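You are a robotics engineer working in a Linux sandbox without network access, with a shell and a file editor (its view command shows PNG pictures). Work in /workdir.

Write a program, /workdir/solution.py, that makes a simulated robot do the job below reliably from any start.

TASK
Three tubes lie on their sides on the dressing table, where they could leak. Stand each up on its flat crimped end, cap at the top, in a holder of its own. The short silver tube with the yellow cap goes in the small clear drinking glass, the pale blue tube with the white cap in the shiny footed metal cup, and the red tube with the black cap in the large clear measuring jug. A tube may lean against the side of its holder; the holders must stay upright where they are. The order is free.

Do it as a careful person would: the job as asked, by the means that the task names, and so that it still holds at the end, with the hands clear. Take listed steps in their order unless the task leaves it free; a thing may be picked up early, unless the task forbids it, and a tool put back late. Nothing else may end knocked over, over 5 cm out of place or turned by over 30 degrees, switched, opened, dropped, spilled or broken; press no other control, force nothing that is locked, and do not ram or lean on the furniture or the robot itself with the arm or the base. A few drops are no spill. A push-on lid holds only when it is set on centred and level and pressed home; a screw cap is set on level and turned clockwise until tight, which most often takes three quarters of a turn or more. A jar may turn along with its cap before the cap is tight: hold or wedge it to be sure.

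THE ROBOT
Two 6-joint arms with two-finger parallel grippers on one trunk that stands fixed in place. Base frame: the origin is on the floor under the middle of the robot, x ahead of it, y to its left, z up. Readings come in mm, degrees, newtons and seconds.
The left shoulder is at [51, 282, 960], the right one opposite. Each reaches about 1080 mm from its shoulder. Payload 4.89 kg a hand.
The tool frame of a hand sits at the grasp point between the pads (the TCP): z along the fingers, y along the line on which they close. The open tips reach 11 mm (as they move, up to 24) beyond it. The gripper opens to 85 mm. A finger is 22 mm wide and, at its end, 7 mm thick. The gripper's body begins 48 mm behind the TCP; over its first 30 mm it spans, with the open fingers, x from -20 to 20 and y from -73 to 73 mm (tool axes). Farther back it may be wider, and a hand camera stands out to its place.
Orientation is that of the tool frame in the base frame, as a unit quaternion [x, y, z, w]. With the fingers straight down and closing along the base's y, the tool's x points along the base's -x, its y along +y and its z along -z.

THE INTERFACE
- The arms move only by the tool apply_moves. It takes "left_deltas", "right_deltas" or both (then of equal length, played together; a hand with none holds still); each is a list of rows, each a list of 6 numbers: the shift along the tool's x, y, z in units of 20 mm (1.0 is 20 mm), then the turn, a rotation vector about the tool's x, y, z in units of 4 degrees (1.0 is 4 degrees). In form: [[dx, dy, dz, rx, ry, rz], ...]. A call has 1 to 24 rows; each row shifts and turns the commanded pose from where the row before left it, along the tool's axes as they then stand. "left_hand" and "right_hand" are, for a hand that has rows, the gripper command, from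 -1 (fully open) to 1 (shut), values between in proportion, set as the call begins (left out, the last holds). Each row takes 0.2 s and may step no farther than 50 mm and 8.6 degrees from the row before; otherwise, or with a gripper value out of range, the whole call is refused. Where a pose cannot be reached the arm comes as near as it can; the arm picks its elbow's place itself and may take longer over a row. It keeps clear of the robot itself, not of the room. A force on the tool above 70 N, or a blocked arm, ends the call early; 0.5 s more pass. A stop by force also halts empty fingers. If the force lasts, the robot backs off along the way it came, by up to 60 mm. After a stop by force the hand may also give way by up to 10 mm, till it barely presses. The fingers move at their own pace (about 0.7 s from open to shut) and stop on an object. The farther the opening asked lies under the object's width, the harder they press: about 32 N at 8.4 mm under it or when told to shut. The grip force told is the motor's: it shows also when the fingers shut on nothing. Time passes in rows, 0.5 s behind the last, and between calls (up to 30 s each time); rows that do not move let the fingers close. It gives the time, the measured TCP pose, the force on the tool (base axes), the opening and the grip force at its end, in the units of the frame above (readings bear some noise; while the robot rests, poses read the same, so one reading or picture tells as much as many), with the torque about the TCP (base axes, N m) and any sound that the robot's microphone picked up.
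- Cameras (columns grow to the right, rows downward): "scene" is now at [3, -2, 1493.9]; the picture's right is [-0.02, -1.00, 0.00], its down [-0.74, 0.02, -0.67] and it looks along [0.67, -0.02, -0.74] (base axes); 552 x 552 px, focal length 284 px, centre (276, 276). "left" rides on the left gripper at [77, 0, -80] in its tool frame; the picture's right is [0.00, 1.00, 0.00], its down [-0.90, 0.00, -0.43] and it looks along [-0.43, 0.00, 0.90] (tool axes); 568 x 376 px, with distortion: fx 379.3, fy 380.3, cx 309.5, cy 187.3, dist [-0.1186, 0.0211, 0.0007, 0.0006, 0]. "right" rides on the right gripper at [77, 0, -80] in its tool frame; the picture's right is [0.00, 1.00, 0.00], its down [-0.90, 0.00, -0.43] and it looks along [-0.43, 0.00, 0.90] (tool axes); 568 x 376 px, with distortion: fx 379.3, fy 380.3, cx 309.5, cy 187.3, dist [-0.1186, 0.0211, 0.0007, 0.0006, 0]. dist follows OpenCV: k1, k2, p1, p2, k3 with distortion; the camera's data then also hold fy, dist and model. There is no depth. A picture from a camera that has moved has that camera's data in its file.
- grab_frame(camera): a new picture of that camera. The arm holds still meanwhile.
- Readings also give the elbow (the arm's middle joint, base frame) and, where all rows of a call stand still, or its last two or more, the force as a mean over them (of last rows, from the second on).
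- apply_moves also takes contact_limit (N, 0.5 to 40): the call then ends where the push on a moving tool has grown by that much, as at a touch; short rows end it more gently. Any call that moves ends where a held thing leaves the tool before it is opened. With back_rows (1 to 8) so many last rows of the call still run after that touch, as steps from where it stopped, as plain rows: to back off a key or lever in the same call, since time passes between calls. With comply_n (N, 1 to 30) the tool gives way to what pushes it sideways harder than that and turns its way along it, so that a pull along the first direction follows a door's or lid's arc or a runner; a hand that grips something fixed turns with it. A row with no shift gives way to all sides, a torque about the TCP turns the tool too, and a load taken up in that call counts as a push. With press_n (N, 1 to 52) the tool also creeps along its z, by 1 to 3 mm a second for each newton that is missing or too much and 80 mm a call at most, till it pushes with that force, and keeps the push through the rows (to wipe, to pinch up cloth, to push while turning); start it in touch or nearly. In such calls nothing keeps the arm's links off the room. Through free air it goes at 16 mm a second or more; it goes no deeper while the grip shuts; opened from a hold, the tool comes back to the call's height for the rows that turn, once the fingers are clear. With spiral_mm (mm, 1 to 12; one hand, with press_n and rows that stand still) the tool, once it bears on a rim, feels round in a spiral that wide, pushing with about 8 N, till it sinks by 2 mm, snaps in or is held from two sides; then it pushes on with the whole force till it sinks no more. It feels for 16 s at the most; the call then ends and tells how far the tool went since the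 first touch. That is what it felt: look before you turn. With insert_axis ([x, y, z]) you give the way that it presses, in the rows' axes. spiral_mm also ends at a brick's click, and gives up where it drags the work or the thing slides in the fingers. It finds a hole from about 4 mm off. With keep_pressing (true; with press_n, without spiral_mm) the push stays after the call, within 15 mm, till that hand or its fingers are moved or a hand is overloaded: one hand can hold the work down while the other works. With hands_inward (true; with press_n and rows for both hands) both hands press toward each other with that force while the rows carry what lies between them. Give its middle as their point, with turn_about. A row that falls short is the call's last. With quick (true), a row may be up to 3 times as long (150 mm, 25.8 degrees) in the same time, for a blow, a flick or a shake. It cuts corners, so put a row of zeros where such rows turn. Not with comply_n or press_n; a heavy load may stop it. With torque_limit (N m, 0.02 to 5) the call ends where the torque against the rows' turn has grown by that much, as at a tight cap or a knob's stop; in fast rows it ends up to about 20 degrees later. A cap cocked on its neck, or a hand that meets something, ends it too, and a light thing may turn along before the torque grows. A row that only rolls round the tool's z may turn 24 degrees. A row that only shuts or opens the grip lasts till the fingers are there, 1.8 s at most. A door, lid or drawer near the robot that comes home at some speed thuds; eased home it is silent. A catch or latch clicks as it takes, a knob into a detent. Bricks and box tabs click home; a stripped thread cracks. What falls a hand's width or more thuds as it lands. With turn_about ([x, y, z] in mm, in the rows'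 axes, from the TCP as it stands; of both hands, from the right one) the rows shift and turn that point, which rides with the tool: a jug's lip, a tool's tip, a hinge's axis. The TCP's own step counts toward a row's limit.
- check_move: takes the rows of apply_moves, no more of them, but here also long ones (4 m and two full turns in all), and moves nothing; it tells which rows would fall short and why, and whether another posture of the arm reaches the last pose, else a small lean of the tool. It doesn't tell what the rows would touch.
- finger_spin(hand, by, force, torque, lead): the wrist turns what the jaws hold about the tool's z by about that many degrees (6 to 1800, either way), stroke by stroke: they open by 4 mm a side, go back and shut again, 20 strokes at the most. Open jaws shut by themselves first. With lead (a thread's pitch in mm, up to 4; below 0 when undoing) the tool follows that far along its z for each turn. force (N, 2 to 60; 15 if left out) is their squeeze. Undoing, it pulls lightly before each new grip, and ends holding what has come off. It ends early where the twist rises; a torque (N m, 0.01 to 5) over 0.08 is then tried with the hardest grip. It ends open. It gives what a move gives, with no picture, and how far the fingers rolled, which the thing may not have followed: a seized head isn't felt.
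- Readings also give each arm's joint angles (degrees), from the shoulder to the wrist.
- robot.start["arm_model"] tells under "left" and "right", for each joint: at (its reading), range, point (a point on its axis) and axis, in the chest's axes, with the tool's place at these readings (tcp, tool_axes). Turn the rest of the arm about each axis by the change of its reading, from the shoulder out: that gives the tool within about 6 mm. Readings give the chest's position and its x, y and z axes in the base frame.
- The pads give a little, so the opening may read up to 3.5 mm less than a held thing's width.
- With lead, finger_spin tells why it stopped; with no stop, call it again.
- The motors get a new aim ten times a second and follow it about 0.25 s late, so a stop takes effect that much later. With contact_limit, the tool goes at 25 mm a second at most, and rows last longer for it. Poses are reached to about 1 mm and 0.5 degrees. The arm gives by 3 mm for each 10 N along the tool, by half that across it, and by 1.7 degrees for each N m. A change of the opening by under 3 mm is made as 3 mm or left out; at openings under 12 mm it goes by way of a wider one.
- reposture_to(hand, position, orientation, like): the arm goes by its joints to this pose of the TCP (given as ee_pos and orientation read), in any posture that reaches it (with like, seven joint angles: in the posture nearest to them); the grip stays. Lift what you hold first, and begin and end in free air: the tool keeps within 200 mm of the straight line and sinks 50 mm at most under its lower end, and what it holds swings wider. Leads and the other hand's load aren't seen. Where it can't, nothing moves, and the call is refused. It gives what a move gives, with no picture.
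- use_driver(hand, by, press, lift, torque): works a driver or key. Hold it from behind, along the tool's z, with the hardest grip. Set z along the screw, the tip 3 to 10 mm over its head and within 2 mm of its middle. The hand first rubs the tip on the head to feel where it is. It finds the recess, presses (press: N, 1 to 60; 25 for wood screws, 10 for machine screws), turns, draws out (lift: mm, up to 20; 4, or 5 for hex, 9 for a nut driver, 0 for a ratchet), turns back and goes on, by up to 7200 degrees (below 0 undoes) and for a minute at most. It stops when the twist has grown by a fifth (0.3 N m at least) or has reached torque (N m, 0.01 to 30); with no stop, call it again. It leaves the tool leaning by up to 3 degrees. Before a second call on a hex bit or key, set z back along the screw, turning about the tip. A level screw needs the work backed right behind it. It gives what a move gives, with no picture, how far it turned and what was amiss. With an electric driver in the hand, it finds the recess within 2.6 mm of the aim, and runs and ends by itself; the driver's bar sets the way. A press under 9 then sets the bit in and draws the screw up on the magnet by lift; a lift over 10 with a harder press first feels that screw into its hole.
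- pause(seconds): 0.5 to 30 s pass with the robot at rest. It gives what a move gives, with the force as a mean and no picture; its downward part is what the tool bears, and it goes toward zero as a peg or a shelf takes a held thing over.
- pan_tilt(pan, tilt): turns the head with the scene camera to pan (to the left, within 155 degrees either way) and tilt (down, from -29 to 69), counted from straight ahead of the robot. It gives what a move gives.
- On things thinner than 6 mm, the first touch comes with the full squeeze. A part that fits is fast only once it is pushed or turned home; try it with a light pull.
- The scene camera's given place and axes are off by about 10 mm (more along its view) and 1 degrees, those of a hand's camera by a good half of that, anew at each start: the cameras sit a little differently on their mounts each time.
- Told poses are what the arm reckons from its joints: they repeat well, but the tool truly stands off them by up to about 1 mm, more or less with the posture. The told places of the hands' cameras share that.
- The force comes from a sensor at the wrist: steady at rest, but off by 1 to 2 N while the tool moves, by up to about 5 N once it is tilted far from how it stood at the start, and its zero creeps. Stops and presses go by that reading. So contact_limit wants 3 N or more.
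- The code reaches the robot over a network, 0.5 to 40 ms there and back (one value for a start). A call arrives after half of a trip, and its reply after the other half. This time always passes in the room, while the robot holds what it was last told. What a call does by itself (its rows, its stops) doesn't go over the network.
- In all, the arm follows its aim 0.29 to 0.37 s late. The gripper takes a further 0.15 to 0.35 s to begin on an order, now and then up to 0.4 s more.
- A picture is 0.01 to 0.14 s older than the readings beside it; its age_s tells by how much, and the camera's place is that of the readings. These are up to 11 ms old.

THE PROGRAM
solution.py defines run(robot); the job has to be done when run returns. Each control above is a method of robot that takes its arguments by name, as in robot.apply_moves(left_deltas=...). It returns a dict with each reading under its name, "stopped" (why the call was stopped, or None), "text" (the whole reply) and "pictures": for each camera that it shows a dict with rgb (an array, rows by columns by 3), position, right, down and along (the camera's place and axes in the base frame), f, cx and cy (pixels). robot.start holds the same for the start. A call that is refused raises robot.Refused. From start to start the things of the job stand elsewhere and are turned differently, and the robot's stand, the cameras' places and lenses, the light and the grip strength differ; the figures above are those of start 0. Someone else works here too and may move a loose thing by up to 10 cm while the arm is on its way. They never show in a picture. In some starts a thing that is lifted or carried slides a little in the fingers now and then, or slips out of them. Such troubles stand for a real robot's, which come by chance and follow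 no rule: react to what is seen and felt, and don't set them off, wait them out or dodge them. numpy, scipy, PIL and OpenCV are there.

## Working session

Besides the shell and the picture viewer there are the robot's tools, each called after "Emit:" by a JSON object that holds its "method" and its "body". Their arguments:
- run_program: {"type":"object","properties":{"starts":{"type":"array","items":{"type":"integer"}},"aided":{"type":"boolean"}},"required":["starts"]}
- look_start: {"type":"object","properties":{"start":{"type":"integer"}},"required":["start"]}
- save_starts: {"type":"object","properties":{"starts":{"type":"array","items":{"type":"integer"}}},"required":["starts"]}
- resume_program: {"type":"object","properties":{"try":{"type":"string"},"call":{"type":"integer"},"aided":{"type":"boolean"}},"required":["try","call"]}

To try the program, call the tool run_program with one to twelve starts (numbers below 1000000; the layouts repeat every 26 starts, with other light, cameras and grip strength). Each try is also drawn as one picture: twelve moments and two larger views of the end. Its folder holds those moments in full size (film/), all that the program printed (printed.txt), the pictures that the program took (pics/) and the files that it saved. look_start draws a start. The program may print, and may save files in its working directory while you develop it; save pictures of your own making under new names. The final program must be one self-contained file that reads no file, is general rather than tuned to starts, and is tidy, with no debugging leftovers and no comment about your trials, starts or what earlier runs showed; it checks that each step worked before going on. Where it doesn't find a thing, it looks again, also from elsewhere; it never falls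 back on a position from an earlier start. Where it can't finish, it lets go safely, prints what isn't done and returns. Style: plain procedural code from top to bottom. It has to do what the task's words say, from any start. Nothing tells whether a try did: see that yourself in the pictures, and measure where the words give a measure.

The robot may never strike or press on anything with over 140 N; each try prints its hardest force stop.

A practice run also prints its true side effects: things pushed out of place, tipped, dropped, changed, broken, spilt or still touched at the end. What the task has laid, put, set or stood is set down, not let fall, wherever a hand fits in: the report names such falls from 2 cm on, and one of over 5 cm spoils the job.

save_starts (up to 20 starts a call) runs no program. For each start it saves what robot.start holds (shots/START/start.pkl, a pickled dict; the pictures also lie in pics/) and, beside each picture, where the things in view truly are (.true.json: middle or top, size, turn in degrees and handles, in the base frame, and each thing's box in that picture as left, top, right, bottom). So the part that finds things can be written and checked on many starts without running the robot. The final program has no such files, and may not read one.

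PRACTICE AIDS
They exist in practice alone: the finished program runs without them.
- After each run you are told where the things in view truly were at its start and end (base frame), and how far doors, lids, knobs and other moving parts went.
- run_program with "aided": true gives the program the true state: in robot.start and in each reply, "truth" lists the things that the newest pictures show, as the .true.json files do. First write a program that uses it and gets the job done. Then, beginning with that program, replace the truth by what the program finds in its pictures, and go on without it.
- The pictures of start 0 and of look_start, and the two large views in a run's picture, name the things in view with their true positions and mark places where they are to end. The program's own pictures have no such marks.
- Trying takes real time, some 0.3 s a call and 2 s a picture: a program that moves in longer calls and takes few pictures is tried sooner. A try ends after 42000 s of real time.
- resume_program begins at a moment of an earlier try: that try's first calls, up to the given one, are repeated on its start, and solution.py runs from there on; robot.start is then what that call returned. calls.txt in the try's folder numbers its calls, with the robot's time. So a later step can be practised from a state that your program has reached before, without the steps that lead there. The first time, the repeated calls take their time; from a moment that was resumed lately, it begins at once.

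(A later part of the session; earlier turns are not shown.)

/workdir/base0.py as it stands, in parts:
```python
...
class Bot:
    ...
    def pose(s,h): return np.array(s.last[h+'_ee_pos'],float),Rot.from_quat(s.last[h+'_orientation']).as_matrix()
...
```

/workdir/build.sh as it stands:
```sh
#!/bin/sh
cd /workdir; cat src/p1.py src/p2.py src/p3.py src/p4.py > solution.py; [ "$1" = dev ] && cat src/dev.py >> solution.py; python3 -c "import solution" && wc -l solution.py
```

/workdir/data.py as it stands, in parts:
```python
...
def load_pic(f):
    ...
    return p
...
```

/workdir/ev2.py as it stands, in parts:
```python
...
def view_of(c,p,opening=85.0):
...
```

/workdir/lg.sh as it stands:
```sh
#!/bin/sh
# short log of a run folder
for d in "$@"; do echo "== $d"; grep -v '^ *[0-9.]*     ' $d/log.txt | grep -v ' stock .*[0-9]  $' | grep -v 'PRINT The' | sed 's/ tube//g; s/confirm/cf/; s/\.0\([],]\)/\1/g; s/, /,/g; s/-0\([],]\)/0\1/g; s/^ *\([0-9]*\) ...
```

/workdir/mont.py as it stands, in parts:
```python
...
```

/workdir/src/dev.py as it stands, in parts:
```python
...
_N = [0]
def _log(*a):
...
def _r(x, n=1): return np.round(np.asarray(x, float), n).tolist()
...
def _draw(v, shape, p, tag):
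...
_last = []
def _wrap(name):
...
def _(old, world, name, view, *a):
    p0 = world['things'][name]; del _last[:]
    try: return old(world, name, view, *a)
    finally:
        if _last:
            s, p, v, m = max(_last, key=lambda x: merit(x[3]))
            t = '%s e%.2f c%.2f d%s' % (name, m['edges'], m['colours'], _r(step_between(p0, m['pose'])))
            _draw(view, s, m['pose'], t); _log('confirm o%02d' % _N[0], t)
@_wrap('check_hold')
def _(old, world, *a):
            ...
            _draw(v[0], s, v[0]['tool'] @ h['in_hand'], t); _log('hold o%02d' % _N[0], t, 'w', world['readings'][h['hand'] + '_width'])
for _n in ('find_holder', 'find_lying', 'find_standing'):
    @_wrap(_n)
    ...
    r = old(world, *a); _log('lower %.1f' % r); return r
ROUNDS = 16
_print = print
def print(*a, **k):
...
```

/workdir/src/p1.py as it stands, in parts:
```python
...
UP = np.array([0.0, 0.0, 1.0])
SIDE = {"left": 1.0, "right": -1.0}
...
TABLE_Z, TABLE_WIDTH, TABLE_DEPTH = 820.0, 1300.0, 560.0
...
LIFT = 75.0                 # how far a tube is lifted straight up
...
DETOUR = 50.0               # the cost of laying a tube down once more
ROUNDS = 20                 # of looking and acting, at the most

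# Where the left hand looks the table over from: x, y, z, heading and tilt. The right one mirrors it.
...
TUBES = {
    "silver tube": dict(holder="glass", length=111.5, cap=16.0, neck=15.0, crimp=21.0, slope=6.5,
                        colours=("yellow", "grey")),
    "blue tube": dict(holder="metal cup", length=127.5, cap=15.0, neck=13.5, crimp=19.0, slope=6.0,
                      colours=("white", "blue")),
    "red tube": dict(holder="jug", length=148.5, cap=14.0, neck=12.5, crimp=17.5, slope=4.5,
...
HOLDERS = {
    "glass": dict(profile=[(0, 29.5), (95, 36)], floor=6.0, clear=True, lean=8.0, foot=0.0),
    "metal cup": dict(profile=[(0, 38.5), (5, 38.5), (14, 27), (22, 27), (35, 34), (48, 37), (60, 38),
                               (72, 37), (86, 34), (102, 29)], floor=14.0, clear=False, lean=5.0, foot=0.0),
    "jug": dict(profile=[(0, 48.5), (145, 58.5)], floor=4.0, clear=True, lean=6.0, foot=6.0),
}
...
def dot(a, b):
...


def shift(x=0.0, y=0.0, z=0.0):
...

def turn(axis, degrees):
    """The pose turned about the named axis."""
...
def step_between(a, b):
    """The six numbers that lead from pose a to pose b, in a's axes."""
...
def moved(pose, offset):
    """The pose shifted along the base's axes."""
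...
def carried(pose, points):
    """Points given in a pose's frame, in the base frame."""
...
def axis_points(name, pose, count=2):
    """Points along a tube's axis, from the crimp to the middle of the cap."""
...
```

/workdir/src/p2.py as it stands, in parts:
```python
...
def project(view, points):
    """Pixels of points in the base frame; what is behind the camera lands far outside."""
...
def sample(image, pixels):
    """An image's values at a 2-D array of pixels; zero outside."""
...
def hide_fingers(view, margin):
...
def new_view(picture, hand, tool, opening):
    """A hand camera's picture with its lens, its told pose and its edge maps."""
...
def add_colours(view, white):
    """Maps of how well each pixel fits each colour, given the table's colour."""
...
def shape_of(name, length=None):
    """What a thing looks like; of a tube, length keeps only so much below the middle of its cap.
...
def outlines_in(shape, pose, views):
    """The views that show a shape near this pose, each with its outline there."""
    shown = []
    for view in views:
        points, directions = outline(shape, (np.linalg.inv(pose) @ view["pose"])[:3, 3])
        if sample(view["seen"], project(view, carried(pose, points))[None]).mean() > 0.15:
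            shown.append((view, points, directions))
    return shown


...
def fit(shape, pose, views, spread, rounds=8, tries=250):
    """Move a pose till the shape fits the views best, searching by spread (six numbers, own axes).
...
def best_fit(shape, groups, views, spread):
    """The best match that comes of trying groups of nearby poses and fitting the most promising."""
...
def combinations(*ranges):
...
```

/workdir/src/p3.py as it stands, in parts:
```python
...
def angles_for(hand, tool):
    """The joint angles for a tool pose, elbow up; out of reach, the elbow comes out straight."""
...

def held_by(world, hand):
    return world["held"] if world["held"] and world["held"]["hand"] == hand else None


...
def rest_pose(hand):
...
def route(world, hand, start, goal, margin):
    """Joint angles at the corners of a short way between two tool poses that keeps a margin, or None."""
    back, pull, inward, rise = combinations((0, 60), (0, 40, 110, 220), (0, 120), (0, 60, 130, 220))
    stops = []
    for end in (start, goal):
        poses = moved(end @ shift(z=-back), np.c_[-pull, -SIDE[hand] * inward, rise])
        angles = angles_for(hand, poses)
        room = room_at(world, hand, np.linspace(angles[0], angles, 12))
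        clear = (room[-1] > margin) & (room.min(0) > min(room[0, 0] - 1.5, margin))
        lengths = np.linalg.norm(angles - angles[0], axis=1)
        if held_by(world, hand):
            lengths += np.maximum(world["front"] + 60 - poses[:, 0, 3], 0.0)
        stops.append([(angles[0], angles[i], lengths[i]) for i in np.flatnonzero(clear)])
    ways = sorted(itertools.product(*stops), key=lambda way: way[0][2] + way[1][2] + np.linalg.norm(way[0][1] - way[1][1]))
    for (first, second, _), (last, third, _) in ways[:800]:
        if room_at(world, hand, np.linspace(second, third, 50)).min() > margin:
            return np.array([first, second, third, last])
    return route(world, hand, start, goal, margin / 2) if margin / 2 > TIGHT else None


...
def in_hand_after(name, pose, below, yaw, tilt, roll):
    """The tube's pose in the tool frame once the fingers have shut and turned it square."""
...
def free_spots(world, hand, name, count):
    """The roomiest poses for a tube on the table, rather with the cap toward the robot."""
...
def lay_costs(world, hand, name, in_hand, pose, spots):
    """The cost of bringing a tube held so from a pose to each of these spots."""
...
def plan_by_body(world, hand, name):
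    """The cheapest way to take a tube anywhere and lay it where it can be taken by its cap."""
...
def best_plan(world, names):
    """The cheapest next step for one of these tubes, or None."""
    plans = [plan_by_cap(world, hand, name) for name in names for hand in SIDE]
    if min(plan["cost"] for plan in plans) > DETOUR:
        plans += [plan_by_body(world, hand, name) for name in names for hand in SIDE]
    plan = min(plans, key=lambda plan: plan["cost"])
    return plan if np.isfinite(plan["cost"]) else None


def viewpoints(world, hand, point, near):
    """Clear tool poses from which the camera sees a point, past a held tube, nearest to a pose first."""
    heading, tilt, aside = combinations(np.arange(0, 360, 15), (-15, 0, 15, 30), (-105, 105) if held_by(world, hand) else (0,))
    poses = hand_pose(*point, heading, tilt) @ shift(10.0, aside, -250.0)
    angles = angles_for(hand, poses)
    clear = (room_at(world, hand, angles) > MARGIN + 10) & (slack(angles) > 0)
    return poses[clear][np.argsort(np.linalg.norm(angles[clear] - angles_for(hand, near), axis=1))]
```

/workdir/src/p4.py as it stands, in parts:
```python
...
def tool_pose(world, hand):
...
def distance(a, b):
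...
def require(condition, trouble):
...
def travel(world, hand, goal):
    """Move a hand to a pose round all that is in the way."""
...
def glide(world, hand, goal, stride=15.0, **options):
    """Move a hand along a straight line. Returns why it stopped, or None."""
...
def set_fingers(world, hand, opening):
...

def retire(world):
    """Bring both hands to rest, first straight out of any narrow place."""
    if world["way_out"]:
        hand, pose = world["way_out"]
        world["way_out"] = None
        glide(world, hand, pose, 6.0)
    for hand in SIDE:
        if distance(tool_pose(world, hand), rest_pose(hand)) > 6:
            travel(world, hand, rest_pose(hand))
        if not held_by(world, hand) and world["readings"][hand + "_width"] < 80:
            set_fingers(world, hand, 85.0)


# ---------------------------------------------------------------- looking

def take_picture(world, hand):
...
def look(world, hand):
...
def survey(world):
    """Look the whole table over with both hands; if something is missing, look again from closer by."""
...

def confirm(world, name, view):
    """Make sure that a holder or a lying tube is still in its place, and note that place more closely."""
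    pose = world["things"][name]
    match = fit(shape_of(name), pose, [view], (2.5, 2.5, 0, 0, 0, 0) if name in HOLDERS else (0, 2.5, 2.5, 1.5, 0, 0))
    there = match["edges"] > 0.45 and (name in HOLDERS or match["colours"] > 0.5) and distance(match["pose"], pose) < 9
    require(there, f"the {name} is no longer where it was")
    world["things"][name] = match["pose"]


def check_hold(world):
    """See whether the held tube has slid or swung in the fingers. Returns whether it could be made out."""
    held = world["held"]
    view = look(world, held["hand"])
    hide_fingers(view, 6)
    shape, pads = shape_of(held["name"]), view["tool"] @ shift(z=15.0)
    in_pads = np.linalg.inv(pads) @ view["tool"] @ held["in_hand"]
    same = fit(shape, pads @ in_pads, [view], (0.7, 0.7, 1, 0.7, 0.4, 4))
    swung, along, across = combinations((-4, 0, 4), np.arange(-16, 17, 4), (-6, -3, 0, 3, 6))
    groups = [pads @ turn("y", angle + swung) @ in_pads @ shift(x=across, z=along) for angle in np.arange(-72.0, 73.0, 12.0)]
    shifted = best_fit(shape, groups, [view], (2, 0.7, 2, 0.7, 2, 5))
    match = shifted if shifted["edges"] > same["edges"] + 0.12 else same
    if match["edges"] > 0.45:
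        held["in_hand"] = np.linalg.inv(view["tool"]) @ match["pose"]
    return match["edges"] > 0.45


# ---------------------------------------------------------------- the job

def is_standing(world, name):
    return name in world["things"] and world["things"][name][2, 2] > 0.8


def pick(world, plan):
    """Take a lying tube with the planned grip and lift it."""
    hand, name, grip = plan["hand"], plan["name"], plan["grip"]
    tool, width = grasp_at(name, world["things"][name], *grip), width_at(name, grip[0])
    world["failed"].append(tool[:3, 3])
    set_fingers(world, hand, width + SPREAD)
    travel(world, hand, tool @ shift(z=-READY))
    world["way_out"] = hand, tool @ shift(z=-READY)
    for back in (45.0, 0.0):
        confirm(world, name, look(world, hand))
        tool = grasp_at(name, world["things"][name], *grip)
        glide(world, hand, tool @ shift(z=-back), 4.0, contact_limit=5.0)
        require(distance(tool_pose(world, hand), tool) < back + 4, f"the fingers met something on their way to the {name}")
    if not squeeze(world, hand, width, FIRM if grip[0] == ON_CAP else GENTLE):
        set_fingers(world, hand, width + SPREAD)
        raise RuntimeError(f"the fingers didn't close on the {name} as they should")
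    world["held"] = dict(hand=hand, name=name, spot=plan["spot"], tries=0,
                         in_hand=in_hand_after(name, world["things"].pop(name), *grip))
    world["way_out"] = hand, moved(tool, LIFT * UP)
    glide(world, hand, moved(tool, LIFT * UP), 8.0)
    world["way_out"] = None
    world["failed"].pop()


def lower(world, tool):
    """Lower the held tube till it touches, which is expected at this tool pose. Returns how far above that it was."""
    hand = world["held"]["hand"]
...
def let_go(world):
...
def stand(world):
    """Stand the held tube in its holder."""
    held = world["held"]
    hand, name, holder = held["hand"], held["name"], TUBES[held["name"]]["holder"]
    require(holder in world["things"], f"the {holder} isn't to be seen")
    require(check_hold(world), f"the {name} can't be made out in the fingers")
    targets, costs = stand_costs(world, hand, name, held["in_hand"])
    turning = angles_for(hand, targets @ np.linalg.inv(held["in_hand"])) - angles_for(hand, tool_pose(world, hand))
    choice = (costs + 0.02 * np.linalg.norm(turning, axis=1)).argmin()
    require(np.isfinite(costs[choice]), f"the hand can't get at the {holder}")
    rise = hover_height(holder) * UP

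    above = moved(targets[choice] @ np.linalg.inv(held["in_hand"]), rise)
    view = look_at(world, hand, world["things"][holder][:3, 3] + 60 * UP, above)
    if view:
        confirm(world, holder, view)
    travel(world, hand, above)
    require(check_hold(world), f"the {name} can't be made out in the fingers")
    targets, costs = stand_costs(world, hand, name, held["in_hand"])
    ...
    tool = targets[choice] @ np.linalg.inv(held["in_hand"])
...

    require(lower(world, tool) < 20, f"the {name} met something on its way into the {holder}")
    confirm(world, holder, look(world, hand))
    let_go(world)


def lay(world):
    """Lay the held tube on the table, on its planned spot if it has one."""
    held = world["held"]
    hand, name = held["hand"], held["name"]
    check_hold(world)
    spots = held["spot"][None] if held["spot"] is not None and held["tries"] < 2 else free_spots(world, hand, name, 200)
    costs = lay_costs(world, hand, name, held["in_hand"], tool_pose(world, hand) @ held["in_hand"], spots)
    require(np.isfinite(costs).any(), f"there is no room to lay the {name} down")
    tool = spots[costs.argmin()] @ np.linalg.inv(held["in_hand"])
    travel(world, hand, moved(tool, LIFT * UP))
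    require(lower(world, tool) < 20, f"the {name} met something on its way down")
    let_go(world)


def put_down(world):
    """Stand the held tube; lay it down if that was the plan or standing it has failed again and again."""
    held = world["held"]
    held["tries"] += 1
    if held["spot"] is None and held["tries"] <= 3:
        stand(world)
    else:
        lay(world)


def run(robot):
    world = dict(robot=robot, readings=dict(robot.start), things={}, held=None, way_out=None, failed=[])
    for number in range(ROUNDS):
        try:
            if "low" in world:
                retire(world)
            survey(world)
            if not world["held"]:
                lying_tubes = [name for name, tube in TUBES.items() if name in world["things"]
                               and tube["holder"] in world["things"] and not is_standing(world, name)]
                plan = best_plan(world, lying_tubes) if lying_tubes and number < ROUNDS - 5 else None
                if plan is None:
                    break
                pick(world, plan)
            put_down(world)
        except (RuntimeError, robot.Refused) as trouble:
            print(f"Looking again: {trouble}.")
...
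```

```bash
cd /workdir && python3 mont.py v/m.png 3 0.9 runs/012_start1/o21.jpg runs/012_start1/o22.jpg runs/012_start1/o23.jpg runs/012_start7/o23.jpg runs/012_start7/o24.jpg runs/012_start7/o25.jpg runs/012_start7/o13.jpg runs/012_start7/o14.jpg runs/012_start7/o15.jpg; for s in 0 1 2 3 4 7; do echo S$s; grep '^ *[0-9.]*     ' runs/012_start$s/log.txt | sed 's/\.[0-9]//g; s/, /,/g' | cut -c1-220 | head -7; done
```

```text
S0
  21     gla [894,-72,820] h0 t0 | met [759,362,820] h0 t0 | jug [709,-393,820] h4 t0 | sil [846,64,836] h-10 t84 | blu [965,257,836] h-10 t83 | red [815,-197,834] h-2 t85
S1
  21     gla [829,-144,820] h0 t0 | met [654,206,820] h0 t0 | jug [714,-356,820] h38 t0 | sil [756,257,837] h113 t84 | blu [665,407,836] h133 t85 | red [690,164,837] h102 t84
  86     gla [829,-143,820] h0 t0 | met [654,206,820] h0 t0 | jug [715,-356,820] h38 t0 | sil [756,256,839] h113 t84 | blu [669,410,837] h132 t85 | red [690,164,837] h101 t85
 178     gla [827,-145,820] h0 t0 | met [652,205,820] h0 t0 | jug [715,-357,820] h38 t0 | sil [848,-144,939] h-17 t5 | blu [668,409,835] h132 t84 | red [688,162,834] h102 t85
 267     gla [828,-144,820] h0 t0 | met [654,206,820] h0 t0 | jug [715,-355,820] h38 t0 | sil [849,-143,939] h-13 t5 | blu [673,216,959] h30 t10 | red [690,163,835] h101 t85
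 355     gla [828,-144,820] h0 t0 | met [655,206,820] h0 t0 | jug [715,-356,820] h38 t0 | sil [849,-143,939] h-16 t5 | blu [674,217,963] h29 t10 | red [785,124,836] h-119 t86
 446     gla [829,-143,820] h0 t0 | met [655,206,820] h0 t0 | jug [711,-355,820] h40 t0 | sil [850,-143,935] h-20 t5 | blu [674,217,959] h27 t10
 510     gla [828,-144,820] h0 t0 | met [655,207,820] h0 t0 | jug [714,-357,820] h38 t0 | sil [849,-143,937] h-15 t5 | blu [674,217,959] h28 t10 | red [722,-313,969] h77 t14
S2
  21     gla [777,-170,820] h0 t0 | met [762,320,820] h0 t0 | jug [751,-541,820] h-174 t0 | sil [635,178,836] h155 t84 | blu [925,369,837] h65 t84 | red [856,-201,834] h31 t85
 120     gla [777,-170,820] h0 t0 | met [762,320,820] h0 t0 | jug [751,-541,820] h-172 t0 | sil [797,-181,936] h-27 t11 | blu [925,370,836] h65 t84 | red [856,-202,834] h31 t85
 206     gla [777,-170,820] h0 t0 | met [761,320,820] h0 t0 | jug [751,-541,820] h-172 t0 | sil [797,-180,936] h-27 t11 | blu [737,61,835] h62 t85 | red [856,-201,834] h31 t85
 293     gla [778,-170,820] h0 t0 | met [763,321,820] h0 t0 | jug [751,-542,820] h-172 t0 | sil [797,-180,937] h-27 t11 | blu [766,341,962] h68 t10 | red [856,-201,836] h31 t85
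 345     gla [777,-169,820] h0 t0 | met [762,321,820] h0 t0 | jug [752,-541,820] h-172 t0 | sil [797,-180,937] h-27 t11 | blu [766,343,959] h69 t11 | red [856,-201,835] h31 t85
 431     gla [777,-171,820] h0 t0 | met [762,320,820] h0 t0 | jug [752,-541,820] h-172 t0 | sil [796,-183,936] h-33 t11 | blu [766,341,960] h70 t10 | red [778,-19,834] h150 t85
 529     gla [776,-167,820] h0 t0 | met [762,320,820] h0 t0 | jug [753,-544,820] h-174 t0 | sil [794,-180,935] h-40 t10 | blu [766,341,957] h71 t10
S3
  22     gla [854,-35,820] h0 t0 | met [907,531,820] h0 t0 | jug [776,-295,820] h-34 t0 | sil [761,294,836] h173 t83 | blu [792,525,836] h82 t85 | red [722,-108,835] h-88 t85
 121     gla [854,-35,820] h0 t0 | met [905,531,820] h0 t0 | jug [776,-294,820] h-34 t0 | sil [873,-27,937] h25 t10 | blu [792,524,835] h83 t85 | red [722,-108,834] h-88 t85
 218     gla [854,-38,820] h0 t0 | met [907,531,820] h0 t0 | jug [775,-299,820] h-34 t0 | sil [874,-31,935] h25 t10 | blu [793,525,836] h82 t85
 283     gla [853,-35,820] h0 t0 | met [906,531,820] h0 t0 | jug [776,-294,820] h-24 t0 | sil [873,-28,938] h24 t10 | blu [792,525,835] h82 t85 | red [812,-271,967] h34 t17
 366     gla [854,-35,820] h0 t0 | met [907,531,820] h0 t0 | jug [777,-295,820] h-34 t0 | sil [873,-27,937] h24 t10 | blu [790,397,835] h150 t85 | red [812,-271,968] h35 t17
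 459     gla [855,-36,820] h0 t0 | met [906,531,820] h0 t0 | jug [777,-294,820] h-34 t0 | sil [875,-28,936] h-130 t5 | blu [913,551,959] h67 t9 | red [812,-271,966] h34 t17
S4
  21     gla [794,20,820] h0 t0 | met [985,306,820] h0 t0 | jug [795,-439,820] h92 t0 | sil [840,186,838] h-116 t85 | blu [880,340,838] h18 t84 | red [826,-28,834] h122 t86
 108     gla [793,20,820] h0 t0 | met [987,305,820] h0 t0 | jug [796,-438,820] h92 t0 | sil [789,-1,940] h-91 t10 | blu [881,338,840] h17 t84 | red [825,-28,837] h122 t85
 176     gla [793,20,820] h0 t0 | met [985,306,820] h0 t0 | jug [796,-437,820] h92 t0 | sil [789,-0,938] h-92 t10 | blu [893,286,837] h41 t84 | red [825,-27,835] h123 t85
 260     gla [793,21,820] h0 t0 | met [985,306,820] h0 t0 | jug [795,-437,820] h92 t0 | sil [790,0,937] h-91 t10 | blu [884,232,836] h119 t85 | red [826,-27,834] h123 t86
 346     gla [793,20,820] h0 t0 | met [986,306,820] h0 t0 | jug [794,-439,820] h92 t0 | sil [789,-0,938] h-92 t10 | blu [998,320,964] h59 t6 | red [825,-28,835] h123 t85
 427     gla [793,20,820] h0 t0 | met [986,306,820] h0 t0 | jug [795,-439,820] h92 t0 | sil [789,-0,938] h-90 t10 | blu [999,319,964] h57 t7 | red [801,-163,835] h150 t86
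 522     gla [794,18,820] h0 t0 | met [987,306,820] h0 t0 | jug [795,-441,820] h96 t0 | sil [789,-2,939] h-91 t10 | blu [998,319,966] h59 t6
S7
  21     gla [711,18,820] h0 t0 | met [742,563,820] h0 t0 | jug [752,-342,820] h-32 t0 | sil [981,190,842] h0 t81 | blu [833,265,835] h-166 t85 | red [956,-64,835] h-4 t85
 114     gla [710,19,820] h0 t0 | met [742,562,820] h0 t0 | jug [752,-342,820] h-32 t0 | sil [980,191,840] h0 t81 | blu [763,561,958] h5 t11 | red [955,-64,834] h-4 t85
 202     gla [711,18,820] h0 t0 | met [742,562,820] h0 t0 | jug [752,-341,820] h-32 t0 | sil [787,233,836] h-150 t83 | blu [763,562,959] h2 t10 | red [956,-65,834] h-4 t85
 292     gla [711,19,820] h0 t0 | met [744,562,820] h0 t0 | jug [752,-341,820] h-32 t0 | sil [699,1,937] h-128 t10 | blu [764,561,961] h5 t9 | red [956,-65,834] h-4 t85
 356     gla [710,18,820] h0 t0 | met [743,562,820] h0 t0 | jug [746,-345,820] h-28 t0 | sil [698,-0,934] h-125 t10 | blu [765,562,959] h8 t10
 412     gla [710,19,820] h0 t0 | met [743,562,820] h0 t0 | jug [752,-341,820] h-32 t0 | sil [699,1,936] h-130 t9 | blu [764,561,958] h1 t8 | red [786,-166,834] h-122 t86
 506     gla [710,19,820] h0 t0 | met [745,565,820] h0 t0 | jug [750,-340,820] h-34 t0 | sil [699,1,939] h-127 t9 | blu [765,564,963] h4 t8
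```

View /workdir/v/m.png

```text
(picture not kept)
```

```bash
cd /workdir; cat data.py; cat runs/012_start1/pics/002_left.json; sed -n 18,40p runs/012_start1/calls.txt | cut -c1-150
```

```text
import json,glob,pickle,os,numpy as np,cv2
from tab import truth
def load_pic(f):
    d=json.load(open(f[:-4]+'.json'))
    p={k:(np.array(v,float) if isinstance(v,list) else v) for k,v in d.items()}
    p['rgb']=cv2.imread(f)[:,:,::-1].copy(); p['file']=f
    return p
def load_run(d,cams=('left','right'),first=1):
    out=[]
    for f in sorted(glob.glob(d+'/pics/*.png')):
        n,c=os.path.basename(f)[:-4].split('_')[:2]
        if c in cams and int(n)>=first: out.append((c,load_pic(f)))
    return out
def full_truth(i):
    t={}
    for j in range(i%26,40,26): t.update(truth(j))
    return t
{"position": [420.6, 329.0, 1179.4], "right": [-0.0037, 1.0, 0.002], "down": [0.7012, 0.0012, 0.7129], "along": [0.7129, 0.0041, -0.7012], "f": 379.3, "cx": 309.5, "cy": 187.3, "fy": 380.3, "dist": [-0.1186, 0.0211, 0.0007, 0.0006, 0], "model": "radial", "age_s": 0.049}18 17.7 s grab_frame
19 21.2 s apply_moves
20 36.2 s apply_moves
21 41.5 s apply_moves
22 41.5 s grab_frame
23 45.8 s apply_moves
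24 45.8 s grab_frame
25 49.0 s apply_moves
26 51.0 s apply_moves
27 52.2 s apply_moves
28 53.5 s apply_moves
29 55.5 s apply_moves
30 57.0 s apply_moves
31 62.4 s apply_moves
32 63.5 s apply_moves
33 65.5 s apply_moves
34 67.5 s apply_moves
35 67.6 s grab_frame
36 67.6 s grab_frame
37 69.9 s apply_moves
38 69.9 s grab_frame
39 70.0 s grab_frame
40 73.3 s apply_moves
```

```bash
cd /workdir && cat > cases.py <<'EOF'
from ev2 import *
import re
def cases(d):
    """(log line, kind, name, view, things at the last stock) for each close look of a dev run"""
    w=pickle.load(open(d+'/world.pkl','rb'))
    fs=[f for f in sorted(glob.glob(d+'/pics/*.png'),key=lambda f:int(os.path.basename(f).split('_')[0])) if 'scene' not in f and not os.path.basename(f).startswith('000')]
    ns=[int(os.path.basename(f).split('_')[0]) for f in fs]
    single=[f for f,n in zip(fs,ns) if n-1 not in ns and n+1 not in ns]
    out=[];things={};k=0;prev=''
    for l in open(d+'/log.txt'):
        if re.match(r' *[0-9.]+     ',l):
            for m in re.finditer(r'(\w+) \[([^\]]*)\] h(-?\d+) t(\d+)',l): things[m[1]]=(np.array(eval(m[2])),float(m[3]),float(m[4]))
        m=re.search(r'(confirm|hold) o\d+ (silver tube|blue tube|red tube|glass|metal cup|jug)',l)
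        if m and k<len(single):
            p=load_pic(single[k]);k+=1;c='left' if 'left' in p['file'] else 'right'
            v=view_of(c,p,30.0); v['pose']=v['told']@w['mounts'][c]; add_colours(v,w['white'][c]); hide_fingers(v,6); v['file']=p['file']
            out.append(dict(line=l.strip(),kind='floor' if 'lower' in prev and m[1]=='confirm' else m[1],name=m[2],view=v,things=dict(things)))
        prev=l
    return out
EOF
cat > e3.py <<'EOF'
from cases import *
TB={v['holder']:k for k,v in TUBES.items()}
def coarse(view,k):
    rgb=cv2.resize(view['rgb'],None,fx=1/k,fy=1/k,interpolation=cv2.INTER_AREA)
    L=view['lens']; p=dict(position=view['told'][:3,3],right=view['told'][:3,0],down=view['told'][:3,1],along=view['told'][:3,2],f=L[0,0]/k,fy=L[1,1]/k,cx=(L[0,2]+.5)/k-.5,cy=(L[1,2]+.5)/k-.5,dist=view['dist'],rgb=rgb)
    v=new_view(p,view['hand'],view['tool'],30.0); v['pose']=view['pose']; v['seen']=cv2.resize(view['seen'],rgb.shape[1::-1],interpolation=cv2.INTER_AREA)
    v['colours']={c:cv2.resize(m,rgb.shape[1::-1]) for c,m in view['colours'].items()}
    return v
for d in sys.argv[1:]:
    C=cases(d)
    for i,c in enumerate(C):
        if c['kind']!='floor': continue
        n=c['name'];v=c['view'];pose=shift(*c['things'][n[:3]][0]); hv=C[i-1]['view']
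        t=TB[n]
        for vv in (v,hv):
            vv['seen'][:,255:375]=0
        hv=dict(hv,pose=v['pose'])
        s=n[:3]+' '+re.search(r'e[-0-9.]+ c',c['line'])[0]
        for k,sp in ((1,(2.5,2.5,2,1,1,0)),(2,(2.5,2.5,0,0,0,0)),(3,(2.5,2.5,0,0,0,0)),(2,(2.5,2.5,2,1,1,0))):
            a=fit(shape_of(n),pose,[coarse(v,k)],sp)['edges']; b=fit(shape_of(n),pose,[coarse(hv,k)],sp)['edges']
            e=max(fit(shape_of(n),pose@shift(x,y),[coarse(v,k)],sp,5,100)['edges'] for x,y in((45,0),(-45,0),(0,45),(0,-45)))
            s+=' | %.2f (%.2f %.2f)'%(a,b,e)
        print(d[-1],s,flush=True)
EOF
python3 e3.py runs/012_start{1,2,3,4,7} 2>&1 | tail -40
```

```text
1 gla e0.69 c | 0.75 (0.25 0.46) | 0.62 (0.22 0.36) | 0.51 (0.20 0.37) | 0.62 (0.33 0.44)
1 met e0.80 c | 0.78 (0.21 0.41) | 0.88 (0.18 0.44) | 0.90 (0.15 0.40) | 0.90 (0.23 0.39)
1 jug e0.35 c | 0.54 (0.24 0.18) | 0.40 (0.17 0.21) | 0.38 (0.21 0.22) | 0.54 (0.25 0.25)
1 jug e0.50 c | 0.49 (0.24 0.18) | 0.22 (0.12 0.24) | 0.35 (0.08 0.15) | 0.43 (0.29 0.27)
2 gla e0.86 c | 0.80 (0.21 0.48) | 0.80 (0.21 0.48) | 0.72 (0.20 0.50) | 0.82 (0.23 0.48)
2 met e0.71 c | 0.78 (-0.00 0.29) | 0.83 (-0.02 0.19) | 0.88 (-0.04 0.18) | 0.87 (-0.02 0.27)
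2 jug e0.44 c | 0.51 (0.23 0.33) | 0.56 (0.16 0.25) | 0.57 (0.16 0.30) | 0.56 (0.21 0.40)
2 jug e0.38 c | 0.61 (0.30 0.29) | 0.49 (0.22 0.23) | 0.45 (0.23 0.27) | 0.56 (0.31 0.32)
2 jug e0.56 c | 0.57 (0.30 0.37) | 0.47 (0.19 0.40) | 0.45 (0.20 0.43) | 0.55 (0.27 0.43)
3 gla e0.74 c | 0.81 (0.17 0.52) | 0.71 (0.16 0.48) | 0.64 (0.15 0.46) | 0.73 (0.19 0.50)
3 jug e0.42 c | 0.50 (0.35 0.12) | 0.27 (0.30 0.08) | 0.33 (0.33 0.09) | 0.51 (0.26 0.18)
3 jug e0.46 c | 0.51 (0.31 0.43) | 0.31 (0.05 0.22) | 0.33 (0.05 0.26) | 0.48 (0.27 0.53)
3 met e0.69 c | 0.74 (0.22 0.18) | 0.83 (0.14 0.30) | 0.85 (0.16 0.34) | 0.84 (0.23 0.27)
4 gla e0.71 c | 0.69 (0.26 0.29) | 0.67 (0.28 0.49) | 0.49 (0.28 0.48) | 0.63 (0.25 0.38)
4 met e0.78 c | 0.77 (0.12 0.22) | 0.85 (0.16 0.33) | 0.88 (0.14 0.33) | 0.88 (0.17 0.33)
4 jug e0.37 c | 0.57 (0.18 0.25) | 0.56 (0.23 0.25) | 0.56 (0.26 0.20) | 0.60 (0.26 0.28)
4 jug e0.39 c | 0.57 (0.19 0.37) | 0.63 (0.27 0.34) | 0.64 (0.29 0.35) | 0.65 (0.25 0.39)
4 jug e0.51 c | 0.65 (0.22 0.24) | 0.58 (0.24 0.27) | 0.57 (0.27 0.30) | 0.67 (0.25 0.38)
7 met e0.72 c | 0.78 (0.11 0.35) | 0.87 (0.26 0.39) | 0.91 (0.27 0.38) | 0.88 (0.28 0.37)
7 gla e0.82 c | 0.88 (0.08 0.37) | 0.71 (0.08 0.40) | 0.66 (0.09 0.39) | 0.83 (0.12 0.38)
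7 jug e0.36 c | 0.67 (0.24 0.29) | 0.42 (0.24 0.19) | 0.38 (0.27 0.19) | 0.52 (0.27 0.31)
7 jug e0.33 c | 0.57 (0.39 0.30) | 0.48 (0.27 0.19) | 0.54 (0.29 0.20) | 0.47 (0.44 0.28)
7 jug e0.30 c | 0.63 (0.20 0.20) | 0.56 (0.16 0.26) | 0.53 (0.16 0.28) | 0.62 (0.30 0.35)
7 jug e0.27 c | 0.39 (0.25 0.25) | 0.35 (0.21 0.15) | 0.33 (0.20 0.13) | 0.40 (0.27 0.18)
7 jug e0.30 c | 0.49 (0.30 0.20) | 0.40 (0.22 0.15) | 0.37 (0.22 0.32) | 0.44 (0.34 0.34)
7 jug e0.35 c | 0.43 (0.35 0.16) | 0.34 (0.19 0.11) | 0.29 (0.23 0.08) | 0.39 (0.36 0.16)
```

```bash
cd /workdir && python3 - <<'EOF'
import re
def sub(f,a,b,n=1):
    s=open(f).read(); assert s.count(a)>=1,(f,a); open(f,'w').write(s.replace(a,b) if n==0 else s.replace(a,b,n))
sub('src/p2.py','''        if sample(view["seen"], project(view, carried(pose, points))[None]).mean() > 0.15:''',
'''        if len(points) and sample(view["seen"], project(view, carried(pose, points))[None]).mean() > 0.15:''')
sub('src/p3.py','''def held_by(world, hand):''','''def overhang(world, hand, tools):
    """How far a held tube is, at these tool poses, outside the part of the table that would catch it."""
    held = held_by(world, hand)
    if not held:
        return 0.0
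    x, y, _ = axis_points(held["name"], tools @ held["in_hand"], 3)[:, 1].T
    return np.maximum(world["front"] + 80 - x, 0) + np.maximum(abs(y - world["middle"]) - TABLE_WIDTH / 2 + 80, 0)


def held_by(world, hand):''')
sub('src/p3.py','''        lengths = np.linalg.norm(angles - angles[0], axis=1)
        if held_by(world, hand):
            lengths += np.maximum(world["front"] + 60 - poses[:, 0, 3], 0.0)
''','''        lengths = np.linalg.norm(angles - angles[0], axis=1) + overhang(world, hand, poses)
''')
sub('src/p3.py','''    return poses[clear][np.argsort(np.linalg.norm(angles[clear] - angles_for(hand, near), axis=1))]''',
'''    costs = np.linalg.norm(angles - angles_for(hand, near), axis=1) + overhang(world, hand, poses)
    return poses[clear][np.argsort(costs[clear])]''')
s=open('src/p4.py').read()
a=s.index('def retire(world):'); b=s.index('# ---------------------------------------------------------------- looking')
s=s[:a]+'''def retire(world):
    """Bring both hands to rest, first straight out of any narrow place."""
    if world["way_out"]:
        hand, pose = world["way_out"]
        glide(world, hand, pose, 6.0)
    for hand in SIDE:
        if distance(tool_pose(world, hand), rest_pose(hand)) > 6:
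            world["way_out"] = hand, moved(tool_pose(world, hand), 50 * UP)
            travel(world, hand, rest_pose(hand))
        world["way_out"] = None
        if not held_by(world, hand) and world["readings"][hand + "_width"] < 80:
            set_fingers(world, hand, 85.0)


'''+s[b:]
a=s.index('def confirm(world'); b=s.index('# ---------------------------------------------------------------- the job')
s=s[:a]+'''def confirm(world, name, view):
    """Make sure that a holder or a lying tube is still in its place, and note that place more closely."""
    pose = world["things"][name]
    match = fit(shape_of(name), pose, [view], (2.5, 2.5, 0, 0, 0, 0) if name in HOLDERS else (0, 2.5, 2.5, 1.5, 0, 0))
    there = match["edges"] > 0.45 and (name in HOLDERS or match["colours"] > 0.3) and distance(match["pose"], pose) < 9
    require(there, f"the {name} is no longer where it was")
    world["things"][name] = match["pose"]


def confirm_inside(world, holder):
    """Make sure that the holder is round the tube that has been lowered."""
    pose = world["things"][holder]
    match = fit(shape_of(holder), pose, [look(world, world["held"]["hand"])], (2.5, 2.5, 2, 1, 1, 0))
    require(match["edges"] > 0.36 and distance(match["pose"], pose) < 14, f"the {holder} isn't round the tube")


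def seen_in_hand(world):
    """The held tube's pose in the tool frame as the camera sees it, for it may have slid or swung; or None."""
    held = world["held"]
    view = look(world, held["hand"])
    hide_fingers(view, 6)
    shape, pads = shape_of(held["name"]), view["tool"] @ shift(z=15.0)
    in_pads = np.linalg.inv(pads) @ view["tool"] @ held["in_hand"]
    same = fit(shape, pads @ in_pads, [view], (0.7, 0.7, 1, 0.7, 0.4, 0))
    swung, along, across = combinations((-4, 0, 4), np.arange(-16, 17, 4), (-6, -3, 0, 3, 6))
    groups = [pads @ turn("y", angle + swung) @ in_pads @ shift(x=across, z=along)
              for angle in np.arange(-72.0, 73.0, 12.0)]
    shifted = best_fit(shape, groups, [view], (2, 0.7, 2, 0.7, 2, 0))
    match = shifted if shifted["edges"] > same["edges"] + 0.12 else same
    return np.linalg.inv(view["tool"]) @ match["pose"] if match["edges"] > 0.45 else None


def check_hold(world):
    in_hand = seen_in_hand(world)
    require(in_hand is not None, f"the {world['held']['name']} can't be made out in the fingers")
    world["held"]["in_hand"] = in_hand


'''+s[b:]
s=s.replace('''    require(check_hold(world), f"the {name} can't be made out in the fingers")
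''','''    check_hold(world)
''')
s=s.replace('''    confirm(world, holder, look(world, hand))
    let_go''','''    confirm_inside(world, holder)
    let_go''')
s=s.replace('''    check_hold(world)
    spots = held''','''    in_hand = seen_in_hand(world)
    if in_hand is not None and dot(in_hand[:3, 2], held["in_hand"][:3, 2]) < np.cos(np.radians(12.0)):
        held["in_hand"] = in_hand
    spots = held''')
s=s.replace('''    world["held"] = dict(hand=hand, name=name, spot=plan["spot"], tries=0,
                         in_hand=in_hand_after(name, world["things"].pop(name), *grip))
''','''    world["failed"].pop()
    origin = world["things"].pop(name)
    world["held"] = dict(hand=hand, name=name, in_hand=in_hand_after(name, origin, *grip),
                         origin=origin, spot=plan["spot"], tries=0)
''')
s=s.replace('''    world["way_out"] = None
    world["failed"].pop()
''','''    world["way_out"] = None
''')
open('src/p4.py','w').write(s)
s=open('src/dev.py').read()
a=s.index("@_wrap('check_hold')"); b=s.index("for _n in ('find_holder'")
s=s[:a]+'''@_wrap('confirm_inside')
def _(old, world, name):
    p0 = world['things'][name]; del _last[:]
    try: return old(world, name)
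    finally:
        if _last:
            s, p, v, m = _last[0]
            t = '%s e%.2f c%.2f d%s' % (name, m['edges'], m['colours'], _r(step_between(p0, m['pose']), 0))
            _draw(v[0], s, m['pose'], t); _log('confirm o%02d' % _N[0], t)
@_wrap('seen_in_hand')
def _(old, world, *a):
    h = world['held']; p0 = h['in_hand']; del _last[:]
    r = old(world, *a)
    s, p, v, m0 = _last[0]; m = max((x[3] for x in _last[1:]), key=merit)
    t = '%s same %.2f wide %.2f d%s' % (h['name'], m0['edges'], m['edges'], None if r is None else _r(step_between(p0, r), 0))
    _draw(v[0], s, v[0]['tool'] @ (p0 if r is None else r), t); _log('hold o%02d' % _N[0], t, 'w', world['readings'][h['hand'] + '_width'])
    return r
'''+s[b:]
s=s.replace("_r(step_between(p0, m['pose'])))","_r(step_between(p0, m['pose']), 0))")
open('src/dev.py','w').write(s)
EOF
grep -n "DROP" -B4 runs/012_start4/log.txt | cut -c1-220; cat runs/012_start0/printed.txt | tail -5;  ./lg.sh runs/012_start0 | tail -8
```

```text
15- 130.4 confirm o07 blue tube e0.76 c0.88 d[-0.0, 2.0, -0.2, -0.7, 0.0, -0.0]
16- 134.7 confirm o08 blue tube e0.86 c0.88 d[0.0, -0.1, 0.3, -0.0, -0.0, -0.0]
17- 142.4 squeeze left 30.0 26.4 17.3 True
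18- 145.2 hold o09 blue tube same 0.60 wide 0.64 d[0.2, 0.3, 1.0, 1.4, -0.7, 3.6] w 26.4
19: 147.9 DROP stopped in row 10 (left hand): the held thing left the tool; the commanded pose is now the measured one [([840.7, 264.8, 972.4], 20.5, 0.1)] 0, -0.0001], [0.0, 1.0, 0.0], [0.0001, 0.0, 1.0]] head pan, tilt
                                                             ~^^^^^^^^^^^^^^
  File "solution.py", line 1154, in _
    s, p, v, m0 = _last[0]; m = max((x[3] for x in _last[1:]), key=merit)
                                ~~~^^^^^^^^^^^^^^^^^^^^^^^^^^^^^^^^^^^^^^
ValueError: max() iterable argument is empty
== runs/012_start0
21 PLAN ('red','right',[3,0,-6,0],67,'[738,-130,834.7] h-60 t86')
44 cf o01 red e0.76 c0.86 d[0,0.6,2.3,-0.1,0,0]
48 cf o02 red e0.80 c0.86 d[0,0,1.4,0.2,0,0]
57 squeeze right 28.0 28.1 31.2 True
```

```bash
cd /workdir && python3 - <<'EOF'
s=open('src/p4.py').read()
a=s.index('def lay(world):')
s=s[:a]+'''def lay(world):
    """Lay the held tube on its planned spot, failing that on a free one, and in the end back where it came from."""
    held = world["held"]
    hand, name, last_try = held["hand"], held["name"], held["tries"] > TRIES + 2
    in_hand = seen_in_hand(world)
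    if in_hand is not None and dot(in_hand[:3, 2], held["in_hand"][:3, 2]) < np.cos(np.radians(12.0)):
        held["in_hand"] = in_hand
    spot = held["origin"]
    if not last_try:
        planned = held["spot"] is not None and held["tries"] == 1
        spots = held["spot"][None] if planned else free_spots(world, hand, name, 200)
        costs = lay_costs(world, hand, name, held["in_hand"], tool_pose(world, hand) @ held["in_hand"], spots)
        require(np.isfinite(costs).any(), f"there is no room to lay the {name} down")
        spot = spots[costs.argmin()]
    tool = spot @ np.linalg.inv(held["in_hand"])
    travel(world, hand, moved(tool, LIFT * UP))
    require(lower(world, tool) < 20 or last_try, f"the {name} met something on its way down")
    let_go(world)


def put_down(world):
    """Stand the held tube; lay it down if that was the plan or standing it has failed again and again."""
    held = world["held"]
    held["tries"] += 1
    if held["spot"] is None and held["tries"] <= TRIES:
        stand(world)
    else:
        lay(world)


def still_lying(world):
    return [name for name, tube in TUBES.items()
            if name in world["things"] and tube["holder"] in world["things"] and not is_standing(world, name)]


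def run(robot):
    world = dict(robot=robot, readings=dict(robot.start), things={}, held=None, way_out=None, failed=[])
    for number in range(ROUNDS + TRIES + 4):
        try:
            if "low" in world:
                retire(world)
            survey(world)
            if not world["held"]:
                plan = best_plan(world, still_lying(world)) if number < ROUNDS else None
                if plan is None:
                    break
                pick(world, plan)
            put_down(world)
        except (RuntimeError, ValueError, robot.Refused) as trouble:
            print(f"Looking again: {trouble}.")
    for name, tube in TUBES.items():
        if is_standing(world, name):
            print(f"The {name} stands in the {tube['holder']}.")
        else:
            print(f"Not done: the {name} isn't seen standing in the {tube['holder']}.")
'''
open('src/p4.py','w').write(s)
s=open('src/p1.py').read()
s=s.replace('''ROUNDS = 20                 # of looking and acting, at the most
''','''ROUNDS = 18                 # of looking and taking a tube, at the most
TRIES = 3                   # to stand a held tube, before it is laid down again
''')
open('src/p1.py','w').write(s)
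s=open('src/p3.py').read()
s=s.replace('''    if min(plan["cost"] for plan in plans) > DETOUR:
        plans += [plan_by_body(world, hand, name) for name in names for hand in SIDE]
    plan = min(plans, key=lambda plan: plan["cost"])
    return plan if np.isfinite(plan["cost"]) else None
''','''    if all(plan["cost"] > DETOUR for plan in plans):
        plans += [plan_by_body(world, hand, name) for name in names for hand in SIDE]
    return min((plan for plan in plans if np.isfinite(plan["cost"])), key=lambda plan: plan["cost"], default=None)
''')
open('src/p3.py','w').write(s)
s=open('src/dev.py').read().replace('ROUNDS = 16','ROUNDS = 12')
open('src/dev.py','w').write(s)
EOF
./build.sh dev && python3 ev2.py runs/005_start{3,5,6,8} 2>&1 | cut -c1-330
```

```text
1234 solution.py
3 s l [  3  -8 -48   0] c32 1s | r r [  3   0 -24   0] c54 3s | b l [35  0 -6  0] c66 RELAY->[788. 362.] 150 1s | b l [  3   0 -42   0] c0 0s
5 b l [  3   0 -42   0] c0 1s | s l [  3   0 -42 -10] c30 1s | r r [35  0 20  0] c84 RELAY->[ 788. -208.] 120 1s | r r [  3   0 -42   0] c5 0s
6 r r [35  0 -6  0] c73 RELAY->[ 838. -100.] 150 3s | r r [  3   0 -42   0] c4 1s | s l [ 35 180  -6   0] c99 RELAY->[838. 340.] -150 1s | s l [  3   0 -42  10] c24 0s | NOPLAN ['blue tube']
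8 b r [  3   0 -30   0] c14 1s | s l [  3   0 -48   0] c19 1s | r r [ 3  0 -6  0] c75 RELAY->[ 738. -100.] 120 2s | r r [  3   0 -42   0] c5 0s
```

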